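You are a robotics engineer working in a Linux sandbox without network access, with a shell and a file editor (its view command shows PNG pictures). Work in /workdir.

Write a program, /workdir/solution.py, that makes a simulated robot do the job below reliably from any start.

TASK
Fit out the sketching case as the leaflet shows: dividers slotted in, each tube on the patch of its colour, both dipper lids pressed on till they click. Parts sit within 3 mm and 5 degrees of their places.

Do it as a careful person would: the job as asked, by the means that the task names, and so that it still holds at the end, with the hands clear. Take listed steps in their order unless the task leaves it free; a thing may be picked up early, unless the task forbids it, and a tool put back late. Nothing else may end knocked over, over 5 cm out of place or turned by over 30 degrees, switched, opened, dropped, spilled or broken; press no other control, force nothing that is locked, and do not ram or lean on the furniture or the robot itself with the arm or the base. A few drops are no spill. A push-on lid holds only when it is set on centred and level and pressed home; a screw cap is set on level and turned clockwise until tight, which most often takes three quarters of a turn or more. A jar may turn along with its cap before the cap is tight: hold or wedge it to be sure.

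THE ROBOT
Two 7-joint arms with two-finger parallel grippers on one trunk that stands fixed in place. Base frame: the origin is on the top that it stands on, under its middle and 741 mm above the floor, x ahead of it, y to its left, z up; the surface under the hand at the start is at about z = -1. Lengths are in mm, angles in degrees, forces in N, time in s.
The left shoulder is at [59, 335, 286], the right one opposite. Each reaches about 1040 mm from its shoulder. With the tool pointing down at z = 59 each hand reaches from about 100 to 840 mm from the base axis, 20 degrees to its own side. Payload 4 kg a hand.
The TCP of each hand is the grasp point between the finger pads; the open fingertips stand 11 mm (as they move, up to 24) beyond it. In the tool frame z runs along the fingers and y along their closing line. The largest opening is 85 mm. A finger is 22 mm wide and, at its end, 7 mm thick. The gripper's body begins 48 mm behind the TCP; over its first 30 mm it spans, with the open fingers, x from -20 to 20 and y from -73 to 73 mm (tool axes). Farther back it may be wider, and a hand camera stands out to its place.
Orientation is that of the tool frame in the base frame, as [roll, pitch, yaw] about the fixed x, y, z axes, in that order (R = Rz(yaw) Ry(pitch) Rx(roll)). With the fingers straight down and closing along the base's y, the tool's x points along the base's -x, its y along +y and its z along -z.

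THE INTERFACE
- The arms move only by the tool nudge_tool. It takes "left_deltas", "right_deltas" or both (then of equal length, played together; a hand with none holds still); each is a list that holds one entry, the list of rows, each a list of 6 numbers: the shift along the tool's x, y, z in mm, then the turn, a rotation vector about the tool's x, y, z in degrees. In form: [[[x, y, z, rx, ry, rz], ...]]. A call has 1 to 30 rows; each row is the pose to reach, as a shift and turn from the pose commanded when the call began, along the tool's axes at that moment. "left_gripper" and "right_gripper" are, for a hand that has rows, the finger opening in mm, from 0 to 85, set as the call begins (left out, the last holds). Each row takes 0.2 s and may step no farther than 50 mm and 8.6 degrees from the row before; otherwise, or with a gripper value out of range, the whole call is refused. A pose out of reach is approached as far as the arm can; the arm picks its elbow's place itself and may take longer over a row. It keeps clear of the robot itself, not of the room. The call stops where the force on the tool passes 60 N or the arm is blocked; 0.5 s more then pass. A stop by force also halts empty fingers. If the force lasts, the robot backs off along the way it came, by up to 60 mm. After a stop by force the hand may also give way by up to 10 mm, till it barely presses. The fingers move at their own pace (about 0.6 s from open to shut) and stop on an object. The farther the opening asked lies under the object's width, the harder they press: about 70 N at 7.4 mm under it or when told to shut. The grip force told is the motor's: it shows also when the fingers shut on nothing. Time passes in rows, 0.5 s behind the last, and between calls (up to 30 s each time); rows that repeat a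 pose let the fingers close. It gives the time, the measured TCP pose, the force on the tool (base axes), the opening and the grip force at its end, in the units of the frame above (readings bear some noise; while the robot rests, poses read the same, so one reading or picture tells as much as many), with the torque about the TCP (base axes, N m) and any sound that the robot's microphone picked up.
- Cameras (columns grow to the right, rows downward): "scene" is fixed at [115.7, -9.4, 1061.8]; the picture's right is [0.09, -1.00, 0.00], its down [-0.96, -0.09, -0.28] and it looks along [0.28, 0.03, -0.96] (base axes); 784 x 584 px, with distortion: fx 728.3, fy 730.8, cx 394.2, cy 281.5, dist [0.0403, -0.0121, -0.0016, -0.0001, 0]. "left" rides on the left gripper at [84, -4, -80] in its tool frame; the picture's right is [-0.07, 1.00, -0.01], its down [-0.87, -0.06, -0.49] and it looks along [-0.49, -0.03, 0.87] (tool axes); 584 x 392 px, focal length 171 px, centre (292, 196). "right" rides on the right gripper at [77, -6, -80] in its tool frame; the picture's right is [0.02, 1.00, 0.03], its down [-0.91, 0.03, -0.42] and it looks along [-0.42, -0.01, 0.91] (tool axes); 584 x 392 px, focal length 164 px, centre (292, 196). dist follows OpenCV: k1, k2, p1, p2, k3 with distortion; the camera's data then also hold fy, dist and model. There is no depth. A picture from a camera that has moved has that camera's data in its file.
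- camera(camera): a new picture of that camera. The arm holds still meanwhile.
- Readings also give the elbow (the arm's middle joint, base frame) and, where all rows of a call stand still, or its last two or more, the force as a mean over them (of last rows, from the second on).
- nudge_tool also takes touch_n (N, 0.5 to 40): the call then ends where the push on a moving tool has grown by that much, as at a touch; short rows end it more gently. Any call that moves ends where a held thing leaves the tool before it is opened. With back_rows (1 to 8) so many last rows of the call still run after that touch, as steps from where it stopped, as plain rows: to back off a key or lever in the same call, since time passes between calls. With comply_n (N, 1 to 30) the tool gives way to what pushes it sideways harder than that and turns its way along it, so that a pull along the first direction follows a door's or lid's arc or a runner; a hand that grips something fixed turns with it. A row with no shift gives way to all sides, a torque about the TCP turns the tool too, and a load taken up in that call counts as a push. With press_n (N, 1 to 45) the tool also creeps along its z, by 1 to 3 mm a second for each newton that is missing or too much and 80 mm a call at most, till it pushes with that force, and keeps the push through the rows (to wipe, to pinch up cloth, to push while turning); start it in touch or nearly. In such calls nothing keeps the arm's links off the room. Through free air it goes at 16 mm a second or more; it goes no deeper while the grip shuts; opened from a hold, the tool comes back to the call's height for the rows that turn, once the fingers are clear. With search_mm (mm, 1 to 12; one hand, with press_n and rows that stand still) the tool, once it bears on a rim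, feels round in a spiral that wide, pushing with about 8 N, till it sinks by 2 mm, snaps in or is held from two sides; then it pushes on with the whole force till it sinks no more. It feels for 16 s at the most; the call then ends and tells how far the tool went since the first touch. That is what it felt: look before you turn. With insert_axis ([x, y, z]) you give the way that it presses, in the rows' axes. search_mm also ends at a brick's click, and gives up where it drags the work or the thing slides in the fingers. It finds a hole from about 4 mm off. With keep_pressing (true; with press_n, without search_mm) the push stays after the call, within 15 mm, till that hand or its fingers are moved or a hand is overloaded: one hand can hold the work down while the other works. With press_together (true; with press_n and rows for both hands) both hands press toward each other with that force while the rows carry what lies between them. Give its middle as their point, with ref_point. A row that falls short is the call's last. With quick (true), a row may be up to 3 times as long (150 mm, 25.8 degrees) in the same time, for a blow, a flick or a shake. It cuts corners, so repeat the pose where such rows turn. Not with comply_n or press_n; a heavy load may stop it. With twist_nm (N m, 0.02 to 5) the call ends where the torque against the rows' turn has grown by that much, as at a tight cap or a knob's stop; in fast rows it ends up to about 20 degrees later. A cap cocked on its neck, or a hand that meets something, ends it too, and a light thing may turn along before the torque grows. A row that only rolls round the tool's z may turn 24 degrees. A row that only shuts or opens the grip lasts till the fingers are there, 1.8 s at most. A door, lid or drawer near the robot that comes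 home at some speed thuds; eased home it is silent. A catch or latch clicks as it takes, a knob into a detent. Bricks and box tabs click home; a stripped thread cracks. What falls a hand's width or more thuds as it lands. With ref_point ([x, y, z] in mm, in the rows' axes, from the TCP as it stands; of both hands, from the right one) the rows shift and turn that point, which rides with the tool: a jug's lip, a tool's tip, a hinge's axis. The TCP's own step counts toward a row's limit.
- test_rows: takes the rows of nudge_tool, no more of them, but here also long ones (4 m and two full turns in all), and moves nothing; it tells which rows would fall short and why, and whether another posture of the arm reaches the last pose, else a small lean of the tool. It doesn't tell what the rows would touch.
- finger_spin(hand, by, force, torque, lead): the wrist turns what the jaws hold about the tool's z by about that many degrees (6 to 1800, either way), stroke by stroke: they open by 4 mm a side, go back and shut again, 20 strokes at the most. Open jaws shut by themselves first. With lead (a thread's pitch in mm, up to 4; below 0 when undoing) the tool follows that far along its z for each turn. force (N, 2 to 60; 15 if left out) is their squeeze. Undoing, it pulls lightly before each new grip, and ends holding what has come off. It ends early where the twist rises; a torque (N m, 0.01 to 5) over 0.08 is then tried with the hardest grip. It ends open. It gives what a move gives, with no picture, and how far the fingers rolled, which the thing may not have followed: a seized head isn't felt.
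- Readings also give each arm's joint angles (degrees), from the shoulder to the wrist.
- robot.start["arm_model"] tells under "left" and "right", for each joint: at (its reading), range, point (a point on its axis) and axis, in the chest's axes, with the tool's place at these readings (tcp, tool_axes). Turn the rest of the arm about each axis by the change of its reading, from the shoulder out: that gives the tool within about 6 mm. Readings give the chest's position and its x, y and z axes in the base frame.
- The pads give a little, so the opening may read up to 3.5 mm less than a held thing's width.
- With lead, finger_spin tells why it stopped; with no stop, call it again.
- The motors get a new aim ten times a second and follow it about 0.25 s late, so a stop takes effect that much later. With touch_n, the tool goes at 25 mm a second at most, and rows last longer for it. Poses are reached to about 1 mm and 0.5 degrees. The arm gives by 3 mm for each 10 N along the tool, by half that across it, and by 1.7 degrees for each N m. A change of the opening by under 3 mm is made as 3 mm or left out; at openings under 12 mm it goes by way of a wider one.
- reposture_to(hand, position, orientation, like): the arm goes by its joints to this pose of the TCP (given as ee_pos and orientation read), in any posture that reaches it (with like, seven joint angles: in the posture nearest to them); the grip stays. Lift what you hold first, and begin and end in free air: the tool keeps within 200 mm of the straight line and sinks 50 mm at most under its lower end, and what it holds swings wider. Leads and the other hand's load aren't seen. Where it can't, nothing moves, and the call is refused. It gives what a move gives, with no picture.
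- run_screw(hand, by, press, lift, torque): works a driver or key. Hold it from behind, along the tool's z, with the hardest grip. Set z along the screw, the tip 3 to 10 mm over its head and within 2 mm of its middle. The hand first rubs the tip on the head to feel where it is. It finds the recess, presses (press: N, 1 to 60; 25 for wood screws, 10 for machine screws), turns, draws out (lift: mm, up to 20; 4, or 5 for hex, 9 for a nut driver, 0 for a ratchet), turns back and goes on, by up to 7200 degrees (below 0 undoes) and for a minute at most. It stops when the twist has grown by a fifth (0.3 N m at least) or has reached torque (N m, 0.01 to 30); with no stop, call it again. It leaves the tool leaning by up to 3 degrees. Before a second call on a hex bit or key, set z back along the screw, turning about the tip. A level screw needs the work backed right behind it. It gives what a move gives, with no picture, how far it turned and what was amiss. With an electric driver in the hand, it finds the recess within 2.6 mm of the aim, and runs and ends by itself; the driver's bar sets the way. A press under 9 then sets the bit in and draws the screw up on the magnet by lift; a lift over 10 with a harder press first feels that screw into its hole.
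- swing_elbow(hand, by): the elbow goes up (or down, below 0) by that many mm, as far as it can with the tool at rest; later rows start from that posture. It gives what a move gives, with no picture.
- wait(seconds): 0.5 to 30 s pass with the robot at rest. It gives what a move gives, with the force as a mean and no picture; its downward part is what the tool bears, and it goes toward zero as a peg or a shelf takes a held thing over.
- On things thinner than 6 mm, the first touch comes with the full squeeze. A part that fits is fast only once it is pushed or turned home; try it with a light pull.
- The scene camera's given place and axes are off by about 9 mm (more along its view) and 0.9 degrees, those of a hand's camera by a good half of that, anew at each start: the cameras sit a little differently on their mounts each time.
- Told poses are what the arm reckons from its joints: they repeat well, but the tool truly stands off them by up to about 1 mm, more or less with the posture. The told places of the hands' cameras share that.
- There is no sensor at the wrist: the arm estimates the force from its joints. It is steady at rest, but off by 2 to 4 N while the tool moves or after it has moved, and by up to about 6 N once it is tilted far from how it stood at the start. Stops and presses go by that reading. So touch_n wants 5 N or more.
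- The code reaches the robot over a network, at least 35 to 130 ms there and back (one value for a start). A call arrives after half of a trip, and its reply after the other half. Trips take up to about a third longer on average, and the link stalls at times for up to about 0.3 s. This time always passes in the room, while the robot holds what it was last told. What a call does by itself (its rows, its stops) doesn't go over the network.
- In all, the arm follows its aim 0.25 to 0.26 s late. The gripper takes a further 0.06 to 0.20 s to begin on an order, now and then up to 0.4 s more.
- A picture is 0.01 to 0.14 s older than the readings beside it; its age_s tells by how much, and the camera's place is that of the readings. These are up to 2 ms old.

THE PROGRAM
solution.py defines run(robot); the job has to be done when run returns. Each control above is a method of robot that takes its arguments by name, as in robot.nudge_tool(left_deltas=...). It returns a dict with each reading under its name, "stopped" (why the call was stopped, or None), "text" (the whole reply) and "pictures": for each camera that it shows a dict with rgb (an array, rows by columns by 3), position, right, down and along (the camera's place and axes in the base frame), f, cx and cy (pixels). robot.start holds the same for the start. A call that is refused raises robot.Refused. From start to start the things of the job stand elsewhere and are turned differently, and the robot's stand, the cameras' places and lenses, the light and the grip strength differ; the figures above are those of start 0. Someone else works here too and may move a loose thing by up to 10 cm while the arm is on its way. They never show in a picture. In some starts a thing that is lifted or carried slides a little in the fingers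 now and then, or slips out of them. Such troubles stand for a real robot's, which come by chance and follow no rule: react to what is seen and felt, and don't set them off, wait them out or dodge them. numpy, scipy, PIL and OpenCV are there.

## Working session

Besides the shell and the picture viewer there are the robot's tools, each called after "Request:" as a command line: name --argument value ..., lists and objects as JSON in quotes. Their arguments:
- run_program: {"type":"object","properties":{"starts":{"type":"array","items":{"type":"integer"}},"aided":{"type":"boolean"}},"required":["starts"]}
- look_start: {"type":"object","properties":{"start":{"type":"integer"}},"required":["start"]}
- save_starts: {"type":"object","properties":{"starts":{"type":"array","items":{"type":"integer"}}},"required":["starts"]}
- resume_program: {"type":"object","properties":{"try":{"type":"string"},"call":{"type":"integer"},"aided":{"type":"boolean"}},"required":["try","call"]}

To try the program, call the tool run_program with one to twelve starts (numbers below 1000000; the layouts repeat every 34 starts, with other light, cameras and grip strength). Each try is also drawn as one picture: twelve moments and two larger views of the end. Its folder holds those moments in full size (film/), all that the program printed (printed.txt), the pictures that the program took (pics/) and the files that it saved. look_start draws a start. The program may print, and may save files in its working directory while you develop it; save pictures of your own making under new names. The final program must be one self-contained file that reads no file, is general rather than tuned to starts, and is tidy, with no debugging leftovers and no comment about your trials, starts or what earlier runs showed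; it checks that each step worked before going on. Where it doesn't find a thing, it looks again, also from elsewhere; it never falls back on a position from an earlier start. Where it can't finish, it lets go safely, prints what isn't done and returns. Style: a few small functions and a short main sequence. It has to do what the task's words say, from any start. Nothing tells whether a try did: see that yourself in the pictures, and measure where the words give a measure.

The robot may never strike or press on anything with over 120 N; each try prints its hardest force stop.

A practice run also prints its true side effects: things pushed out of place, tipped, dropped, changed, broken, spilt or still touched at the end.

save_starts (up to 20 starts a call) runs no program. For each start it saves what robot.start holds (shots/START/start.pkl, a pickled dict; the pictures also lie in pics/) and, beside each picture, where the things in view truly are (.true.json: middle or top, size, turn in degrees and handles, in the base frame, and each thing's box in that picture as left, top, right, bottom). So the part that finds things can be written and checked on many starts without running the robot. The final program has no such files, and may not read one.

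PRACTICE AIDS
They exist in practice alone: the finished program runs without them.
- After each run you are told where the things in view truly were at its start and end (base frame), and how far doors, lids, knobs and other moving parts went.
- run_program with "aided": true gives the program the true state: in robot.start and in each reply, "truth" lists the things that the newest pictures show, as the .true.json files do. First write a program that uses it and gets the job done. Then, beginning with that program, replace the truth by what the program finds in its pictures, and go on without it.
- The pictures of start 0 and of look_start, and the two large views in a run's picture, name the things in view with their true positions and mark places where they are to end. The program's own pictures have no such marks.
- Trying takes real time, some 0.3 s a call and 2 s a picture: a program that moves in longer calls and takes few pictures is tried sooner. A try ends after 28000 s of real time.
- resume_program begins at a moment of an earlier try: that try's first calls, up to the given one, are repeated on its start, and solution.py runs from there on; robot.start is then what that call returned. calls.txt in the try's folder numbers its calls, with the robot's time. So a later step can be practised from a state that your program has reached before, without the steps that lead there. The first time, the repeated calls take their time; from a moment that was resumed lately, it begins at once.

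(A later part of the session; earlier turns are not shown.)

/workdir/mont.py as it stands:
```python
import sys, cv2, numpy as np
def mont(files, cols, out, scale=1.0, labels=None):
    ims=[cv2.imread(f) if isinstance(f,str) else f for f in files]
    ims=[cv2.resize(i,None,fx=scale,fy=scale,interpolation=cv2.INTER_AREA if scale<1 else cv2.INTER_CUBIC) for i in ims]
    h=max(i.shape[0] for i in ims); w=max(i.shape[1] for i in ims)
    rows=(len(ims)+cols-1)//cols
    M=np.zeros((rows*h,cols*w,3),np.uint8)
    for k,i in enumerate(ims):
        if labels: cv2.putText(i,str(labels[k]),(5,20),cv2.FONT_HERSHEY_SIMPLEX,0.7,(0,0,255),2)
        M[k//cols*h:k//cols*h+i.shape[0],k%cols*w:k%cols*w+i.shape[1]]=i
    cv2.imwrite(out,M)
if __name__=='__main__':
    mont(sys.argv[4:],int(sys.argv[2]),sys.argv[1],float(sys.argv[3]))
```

```bash
cd /workdir && cat > /tmp/t049.txt << 'EOF'
440 408 -1 26 -91;352 0 26 -91;430 -83 26 -1;432 -29 26 -1;434 26 26 -2;435 78 26 -1;466 105 27 -92;464 51 27 -88;464 -2 27 -93;462 -57 27 -90;461 -111 27 -88;383 109 31 -164;333 0 34 -91;382 54 31 -81;311 0 34 -91;380 -1 28 0
441 413 78 26 97;358 73 26 96;447 1 26 6;441 55 26 6;434 108 26 7;429 161 26 6;456 191 26 -82;462 139 26 -83;468 85 26 -84;475 30 26 -82;480 -22 26 -84;374 183 30 -12;339 69 34 -84;380 128 30 -91;318 66 34 -84;386 76 27 0
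442 403 5 28 85;349 10 28 84;419 -77 28 -5;425 -23 28 -5;430 28 28 -5;434 80 28 -5;467 104 29 -95;462 51 29 -93;456 -1 29 -97;452 -52 29 -94;447 -104 29 -95;385 113 32 -155;330 12 36 -95;380 60 32 -166;309 13 36 -95;375 7 30 0
444 426 4 27 85;370 8 27 -95;444 -79 27 -5;449 -24 27 -5;453 29 27 -5;458 82 27 -4;491 107 28 -93;487 55 28 -95;482 -1 28 -93;476 -56 28 -94;473 -109 28 -93;403 61 32 -73;351 11 35 -95;408 115 32 -17;329 13 35 -95;398 6 29 0
445 447 81 25 97;393 75 25 -83;481 4 25 6;475 57 25 6;469 109 25 6;464 163 25 6;490 194 25 -84;496 141 25 -84;502 87 25 -83;508 33 25 -83;515 -20 25 -84;415 131 29 -25;373 72 33 -84;408 184 29 141;352 70 33 -84;421 78 26 0
447 427 55 21 96;372 49 21 96;460 -24 21 6;455 30 21 5;449 84 21 5;444 138 21 6;473 167 22 -82;479 113 22 -83;484 60 22 -85;488 7 22 -85;495 -47 22 -85;390 161 26 106;352 47 30 -84;394 107 26 -20;330 45 30 -84;399 52 23 0
450 497 4 24 96;550 10 24 -84;465 78 24 -174;471 27 24 -174;476 -25 24 -174;482 -76 24 -174;454 -105 25 96;449 -55 25 95;443 -1 25 98;439 48 25 95;432 100 25 96;529 -46 28 -5;569 12 32 96;534 -96 28 65;589 14 32 96;523 6 26 0
453 354 57 28 95;300 52 28 -85;385 -20 28 4;381 32 28 4;377 84 28 4;372 137 28 4;400 167 29 -86;404 113 29 -85;408 59 29 -86;413 9 29 -86;418 -45 29 -86;320 159 33 -6;281 51 36 -86;324 108 33 -92;260 48 36 -86;327 54 30 0
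455 443 32 28 93;389 29 28 93;472 -46 28 3;469 6 28 3;467 60 28 3;464 113 28 3;493 140 29 -87;496 88 29 -87;499 35 29 -88;501 -17 29 -88;503 -72 29 -85;414 84 32 27;370 28 36 -87;412 136 32 -86;349 27 36 -87;416 31 30 0
457 363 8 21 -90;307 8 21 90;389 -74 21 0;388 -19 21 0;388 35 21 0;389 90 21 0;418 117 22 -90;420 64 22 -92;419 8 22 -90;419 -46 22 -90;420 -99 22 -88;336 63 25 43;287 8 29 -90;335 117 25 -48;266 8 29 -90;334 9 23 0
EOF
cat judge.py; python3 judge.py < /tmp/t049.txt; cat last.py
```

```text
"""python3 judge.py < lines 'START x y z t;...' (16 things in reply order): errors in the case frame fitted to dividers+brushes"""
import sys,numpy as np
from scipy.optimize import least_squares
C=52.56
for line in sys.stdin:
    if not line.strip(): continue
    name,rest=line.split(None,1);T=[list(map(float,t.split())) for t in rest.split(';')]
    P=np.array([t[:2] for t in T])
    nom=np.array([[.93,0],[-52.73,0]]+[[25.6,C*k] for k in(-1.5,-.5,.5,1.5)]+[[55.64,C*k] for k in(2,1,0,-1,-2)]+[[-25.9,2*C],[-71.43,0],[-25.9,C],[-93.5,0],[-25.9,0]])
    groups=[[0,1],[2,3,4,5],[11,13],[12,14]]
    def loc(p):
        c,s=np.cos(p[2]),np.sin(p[2]);return (P-p[:2])@np.array([[c,-s],[s,c]])
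    def err(p):
        L=loc(p);N=nom*p[3];E=L-N
        for g in groups:
            for i in g: E[i]=min((L[i]-N[j] for j in g),key=np.linalg.norm)
        return E
    W=np.zeros((16,2));W[:6]=1;W[[12,14],0]=1
    yaw=np.radians(np.median([t[3] for t in T[2:6]]));p0=[*(P[6:11].mean(0)-55.6*np.array([np.cos(yaw),np.sin(yaw)])),yaw,1]
    p=least_squares(lambda p:(err(p)*W).ravel(),p0,loss='cauchy').x;E=err(p);d=np.linalg.norm(E,axis=1)
    ang=[(T[i][3]-np.degrees(p[2])+90+90)%180-90 for i in (6,7,8,9,10,12,14)]
    print(name,'scale %.3f'%p[3],'div %.1f'%d[:6].max(),'tubes',' '.join('(%.1f,%.1f,%.0f)'%(*E[i],a) for i,a in zip(range(6,11),ang)),'dip %.1f %.1f'%(d[11],d[13]),'brush %.1f %.1f'%(d[12],d[14]),'sponge %.1f'%d[15],'MAX %.1f'%d.max())
440 scale 1.025 div 1.3 tubes (-0.8,0.4,-0) (-1.2,0.2,4) (0.5,1.1,-1) (0.1,-0.1,2) (0.8,-0.2,4) dip 1.9 0.8 brush 1.0 1.6 sponge 0.5 MAX 1.9
441 scale 1.021 div 0.8 tubes (-0.4,-0.3,2) (-0.2,1.0,1) (-0.2,0.3,-0) (0.6,-1.4,2) (-0.2,-0.0,-0) dip 1.0 0.8 brush 1.3 2.0 sponge 0.7 MAX 2.0
442 scale 0.999 div 1.2 tubes (-0.3,0.4,1) (-0.1,-0.4,3) (-0.9,-0.2,-1) (0.1,1.1,2) (0.3,1.4,1) dip 1.8 1.2 brush 0.7 0.9 sponge 0.9 MAX 1.8
444 scale 1.029 div 1.2 tubes (0.3,0.0,2) (0.7,1.9,-0) (0.3,-0.2,2) (-1.1,-1.4,1) (0.3,-0.4,2) dip 1.0 1.4 brush 1.0 1.0 sponge 0.2 MAX 2.0
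445 scale 1.016 div 1.0 tubes (-0.9,1.3,-0) (-0.6,1.3,-0) (-0.4,0.4,1) (-0.2,-0.6,1) (1.2,-0.6,-0) dip 0.6 0.7 brush 1.4 0.6 sponge 0.9 MAX 1.6
447 scale 1.032 div 0.5 tubes (0.7,-1.1,2) (1.3,-1.2,1) (1.1,-0.3,-1) (-0.2,0.8,-1) (1.4,0.6,-1) dip 2.0 1.3 brush 0.5 0.2 sponge 0.3 MAX 2.0
450 scale 0.983 div 0.5 tubes (1.5,0.0,-0) (0.9,1.4,-1) (0.9,-1.2,2) (-0.5,1.3,-1) (0.7,0.5,-0) dip 1.5 1.1 brush 0.9 0.8 sponge 1.0 MAX 1.7
453 scale 1.002 div 0.8 tubes (0.1,1.2,-1) (-0.3,-0.3,0) (-0.7,-1.8,-1) (0.2,0.6,-1) (0.8,-0.9,-1) dip 1.4 1.7 brush 0.9 0.8 sponge 0.3 MAX 1.9
455 scale 1.009 div 0.8 tubes (0.0,-0.7,0) (0.4,0.2,0) (0.7,0.2,-1) (0.1,1.2,-1) (-0.7,-0.8,2) dip 0.7 1.4 brush 0.4 1.0 sponge 0.4 MAX 1.4
457 scale 1.039 div 0.6 tubes (-1.7,-0.2,0) (0.3,1.4,-2) (-0.7,0.0,0) (-0.7,0.6,0) (0.3,2.2,2) dip 1.1 0.2 brush 0.7 1.2 sponge 1.4 MAX 2.2
import cv2,numpy as np,sys,glob,os
from mont import mont
ims=[];labs=[]
for r in sys.argv[2:]:
    fs=sorted(glob.glob(f'runs/{r}/pics/*.png'),key=lambda f:int(os.path.basename(f).split('_')[0]))
    for i in map(int,sys.argv[1].split(',')):
        ims.append(cv2.imread(fs[i])[30:290,120:470].copy());labs.append(r[-3:]+' '+os.path.basename(fs[i])[:-4])
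mont(ims,min(3,len(ims)),'v/a.png',1.5,labs)
```

```bash
cd /workdir && ls -d */049_* 2>/dev/null; ls -la solution.py; wc -l solution.py; grep -n "open(\|imwrite\|pickle\|truth" solution.py | head
```

```text
runs/049_start440
runs/049_start441
runs/049_start442
runs/049_start444
runs/049_start445
runs/049_start447
runs/049_start450
runs/049_start453
runs/049_start455
runs/049_start457
-rw-r--r-- 1 agent agent 99568 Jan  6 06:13 solution.py
1956 solution.py
```

```bash
cd /workdir && python3 last.py -8 049_start440 049_start441 049_start442 049_start444 049_start445 049_start447 && cp v/a.png v/end_a.png && python3 last.py -8 049_start450 049_start453 049_start455 049_start457 && cp v/a.png v/end_b.png; ls runs/049_start440; ls runs/049_start440/film; for s in 440 441 442 444 445 447 450 453 455 457; do echo == $s; cat runs/049_start$s/printed.txt; done
```

```text
calls.txt
film
film.png
pics
printed.txt
solution.py
00_0s.png
01_50s.png
02_92s.png
03_154s.png
04_250s.png
05_346s.png
06_483s.png
07_663s.png
08_881s.png
09_1087s.png
10_1273s.png
11_1434s.png
== 440
red tube: it needs a better grip
The case is fitted out.
== 441
dipper: it is no longer there
The case is fitted out.
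== 442
long divider: stopped in row 6 (left hand): the held thing left the tool; the commanded pose is now the measured one
green tube: stopped in row 6 (right hand): the held thing left the tool; the commanded pose is now the measured one
blue tube: it is not in the fingers
The case is fitted out.
== 444
The case is fitted out.
== 445
blue tube: it is no longer there
The case is fitted out.
== 447
blue tube: stopped in row 5 (right hand): the held thing left the tool; the commanded pose is now the measured one
The case is fitted out.
== 450
long divider: stopped (right hand): the held thing left the tool; the commanded pose is now the measured one
yellow tube: it is no longer there
The case is fitted out.
== 453
short divider: stopped in row 5 (left hand): the held thing left the tool; the commanded pose is now the measured one
The case is fitted out.
== 455
green tube: it is no longer there
The case is fitted out.
== 457
white tube: it needs a better grip
The case is fitted out.
```

View /workdir/v/end_a.png

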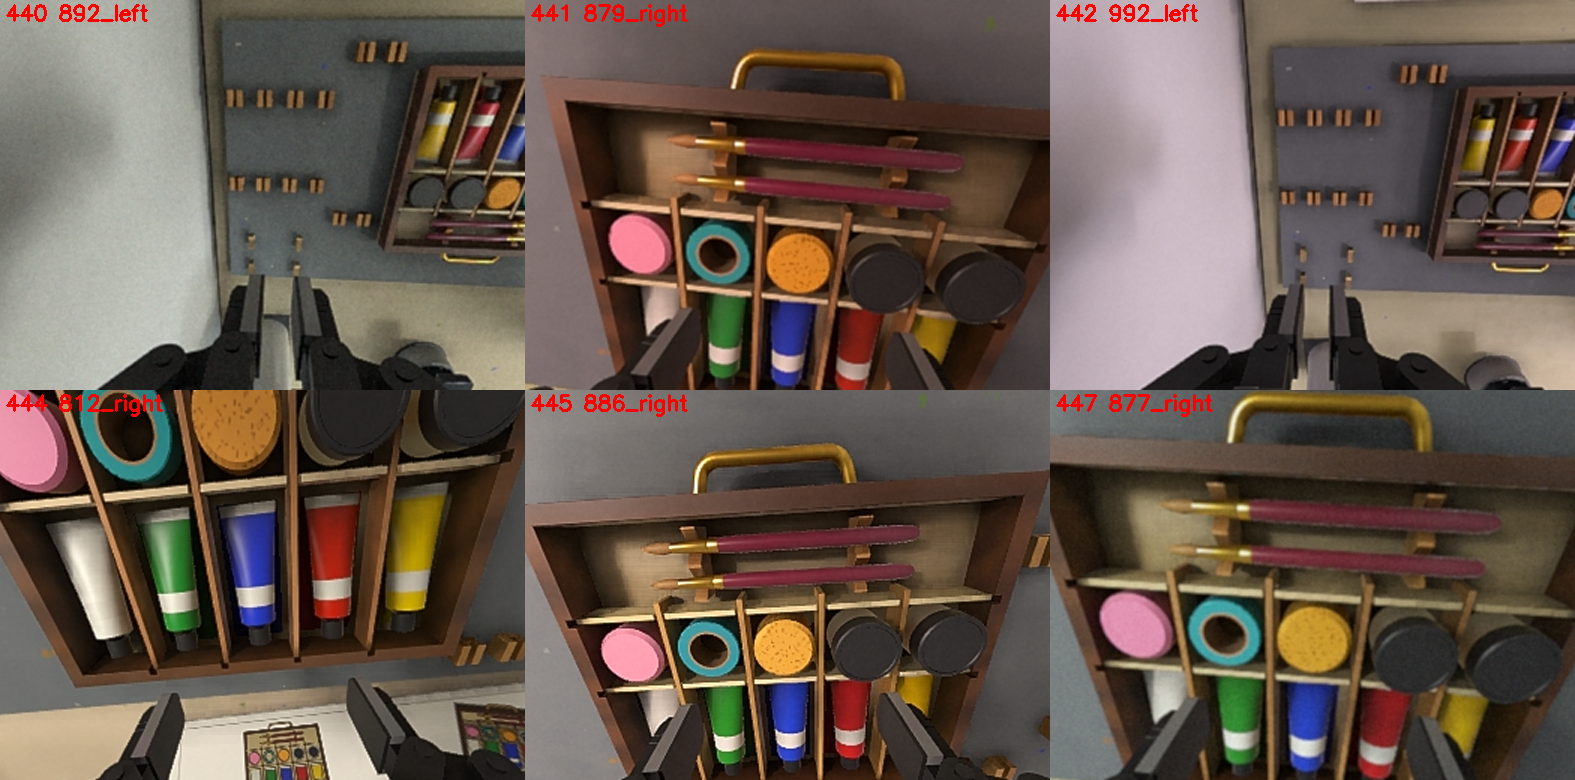

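View /workdir/v/end_b.png

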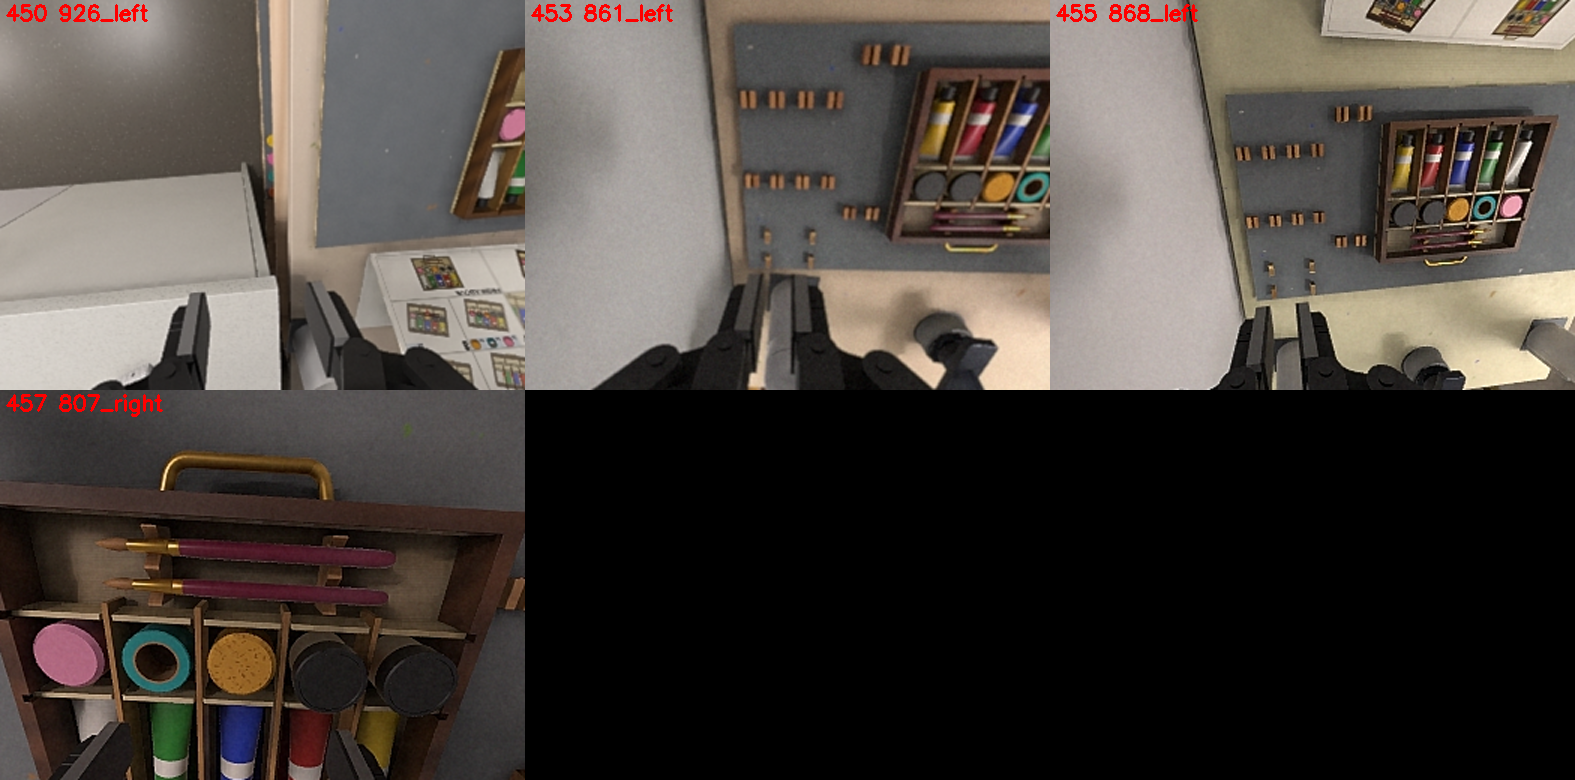

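```bash
cd /workdir && python3 last.py -7,-5,-4 049_start440 049_start442 049_start450 049_start453 && cp v/a.png v/end_c.png; for s in 440 441 442 444 445 447 450 453 455 457; do echo "$s clicks: $(grep -ci click runs/049_start$s/calls.txt)  same: $(cmp -s solution.py runs/049_start$s/solution.py && echo yes)"; done; tail -3 runs/049_start450/calls.txt | cut -c1-200; grep -n -i "click" solution.py
```

```text
440 clicks: 0  same: yes
441 clicks: 0  same: yes
442 clicks: 0  same: yes
444 clicks: 0  same: yes
445 clicks: 0  same: yes
447 clicks: 0  same: yes
450 clicks: 0  same: yes
453 clicks: 0  same: yes
455 clicks: 0  same: yes
457 clicks: 0  same: yes
884 1615.0 s reposture_to
885 1615.1 s camera
886 1637.8 s reposture_to
525:        self.found, self.needs_click, self.attempts, self.tried_by = None, base is not None, 0, []
791:        self.clicked, self.trail = False, []  # the postures that it came by, the latest first
802:        self.clicked |= 'snap' in reply.get('heard', '')
1807:    """Press a lid ever harder until it clicks."""
1810:    while not arm.clicked and arm.force[2] - start < 42 and pushed < 70:
1814:    seat.needs_click = not arm.clicked
1828:        if off > (2 if seat.needs_click else 5):
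1830:        if seat.needs_click:
1851:    arm.clicked = False
1906:    arm.clicked = False
1908:    seat.needs_click &= not arm.clicked
1922:        if seat.needs_click and not any(bench.over_case(part.position) for part in bench.loose):
1925:    if inside and (seat.attempts % 2 == 0 or seat.base and not seat.needs_click):
```

View /workdir/v/end_c.png

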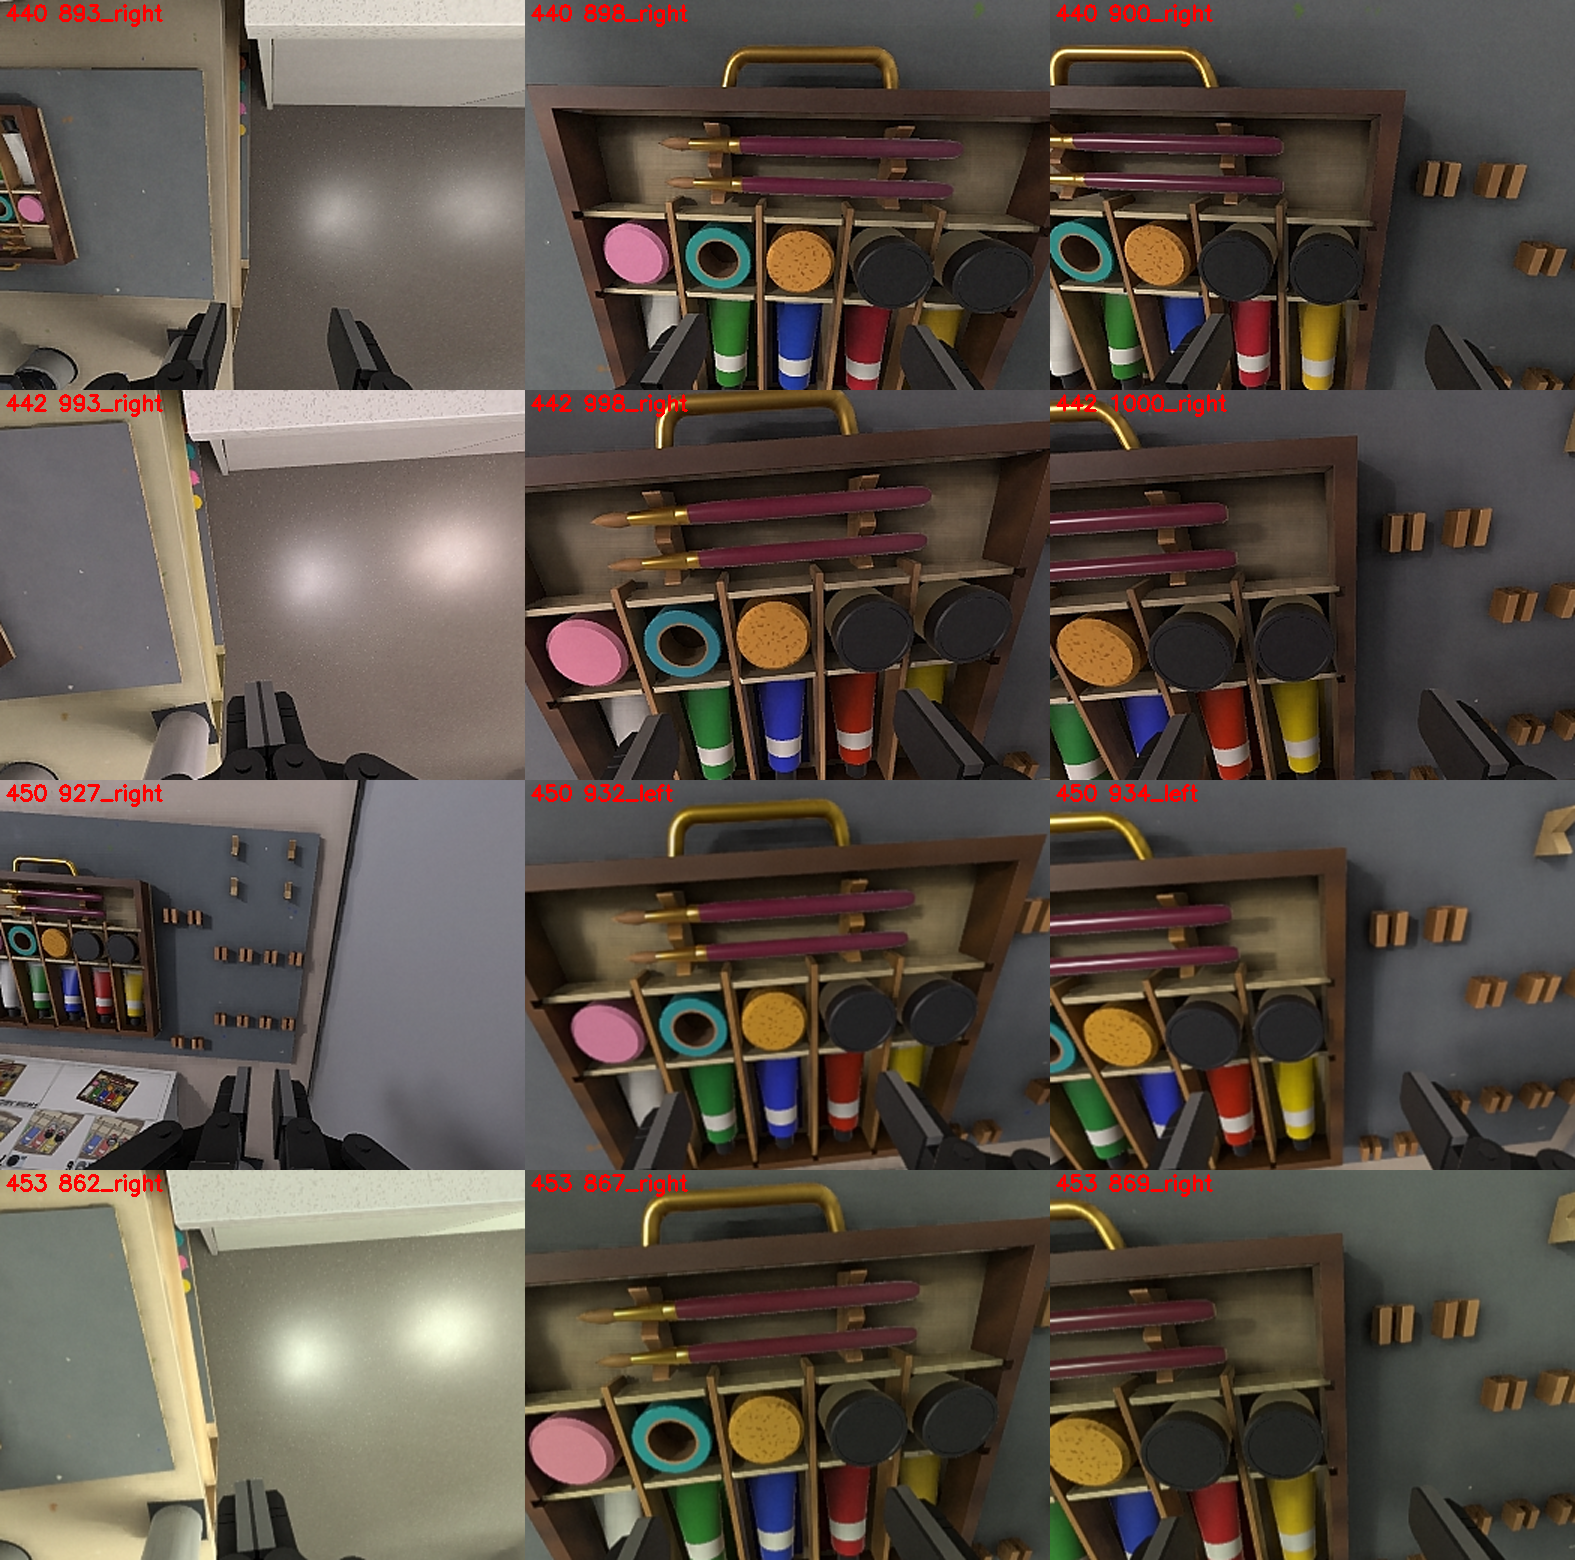

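```bash
cd /workdir && cmp solution.py runs/049_start457/solution.py && echo "same file as last run" && sed -n '1805,1836p;1900,1956p' solution.py
```

```text
same file as last run

def press_lid(bench, arm, seat, lid):
    """Press a lid ever harder until it clicks."""
    touch_top(bench, arm, lid, lid.pose)
    start, pushed = arm.force[2], 0
    while not arm.clicked and arm.force[2] - start < 42 and pushed < 70:
        arm.bear(7)
        pushed += 7
    arm.bear(-pushed)
    seat.needs_click = not arm.clicked
    bench.rise(arm)


def settle(bench, arm, seat):
    """Look at the part in its seat, press it on if it is a lid, and slide it until it is well within its limits."""
    seat.found = None
    for allowed in (.5, .55, .6, .65, .7, .75, .8, .85):
        views = [arm.picture()] + side_views(arm, moved(bench.case.pose, seat.pose[:3, 3]), arm.pose)
        bench.follow_case(views, [Thing(seat.kind, bench.case.pose @ seat.pose)])
        part = locate(bench, seat, views)
        if part is None:
            raise Trouble('it is not in its seat')
        off = misfit(bench, seat, part)
        if off > (2 if seat.needs_click else 5):
            break
        if seat.needs_click:
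            press_lid(bench, arm, seat, part)
        elif off > allowed:
            (push_brush if seat.kind.name == 'brush' else slide_home)(bench, arm, seat, part)
        else:
            seat.found = inverse(bench.case.pose) @ part.pose
            return
def put_in(bench, seat):
    """Take a part for a seat, turn it over if need be, set it in and check it."""
    arm = pick(bench, seat)
    lean = min(tilt(seat.pose @ symmetry @ inverse(arm.held.pose)) for symmetry in seat.kind.symmetries)
    if lean > (60 if seat.kind.round else 32) and seat.kind.family not in ('tube', 'brush'):
        arm = hand_over(bench, arm, seat)
    arm.clicked = False
    place(bench, arm, seat)
    seat.needs_click &= not arm.clicked
    if arm.is_near(moved(bench.case.pose, seat.pose[:3, 3])):
        settle(bench, arm, seat)
    else:
        revisit(bench, seat)


def fill(bench, seat):
    """One attempt at a seat. A part that lies nearly right in it is by turns pushed home and taken out again."""
    seat.attempts += 1
    bench.overview()
    if bench.missing(seat.kind):
        bench.look_for(seat.kind, thoroughly=seat.attempts > 3)
        seat.attempts += 2 * all(part.shape is not seat.kind for part in bench.loose)
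        if seat.needs_click and not any(bench.over_case(part.position) for part in bench.loose):
            revisit(bench, seat.base)
    inside = [part for part in bench.loose if part.shape is seat.kind and misfit(bench, seat, part) < 5]
    if inside and (seat.attempts % 2 == 0 or seat.base and not seat.needs_click):
        bench.lose(inside[0])
        revisit(bench, seat)
    else:
        put_in(bench, seat)


def next_seat(bench, most_attempts):
    """The first seat of the leaflet that is empty and worth another attempt, or None."""
    return next((seat for seat in bench.seats if seat.found is None and seat.attempts < most_attempts
                 and (seat.base is None or seat.base.found is not None)), None)


def fill_seats(bench, most_attempts=MOST_ATTEMPTS):
    while seat := next_seat(bench, most_attempts):
        attempt(fill, bench, seat)


def run(robot):
    bench = Bench(robot)
    try:
        bench.take_stock()
        fill_seats(bench)
        for seat in doubtful_seats(bench):
            attempt(revisit, bench, seat)
        fill_seats(bench, MOST_ATTEMPTS + 4)
        bench.park_both()
    except Trouble as trouble:
        print(f'Cannot go on: {trouble}')
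    recover(bench)
    undone = [seat.kind.name for seat in bench.seats or leaflet(1) if seat.found is None]
    print('Not done: ' + ', '.join(undone) if undone else 'The case is fitted out.')
```

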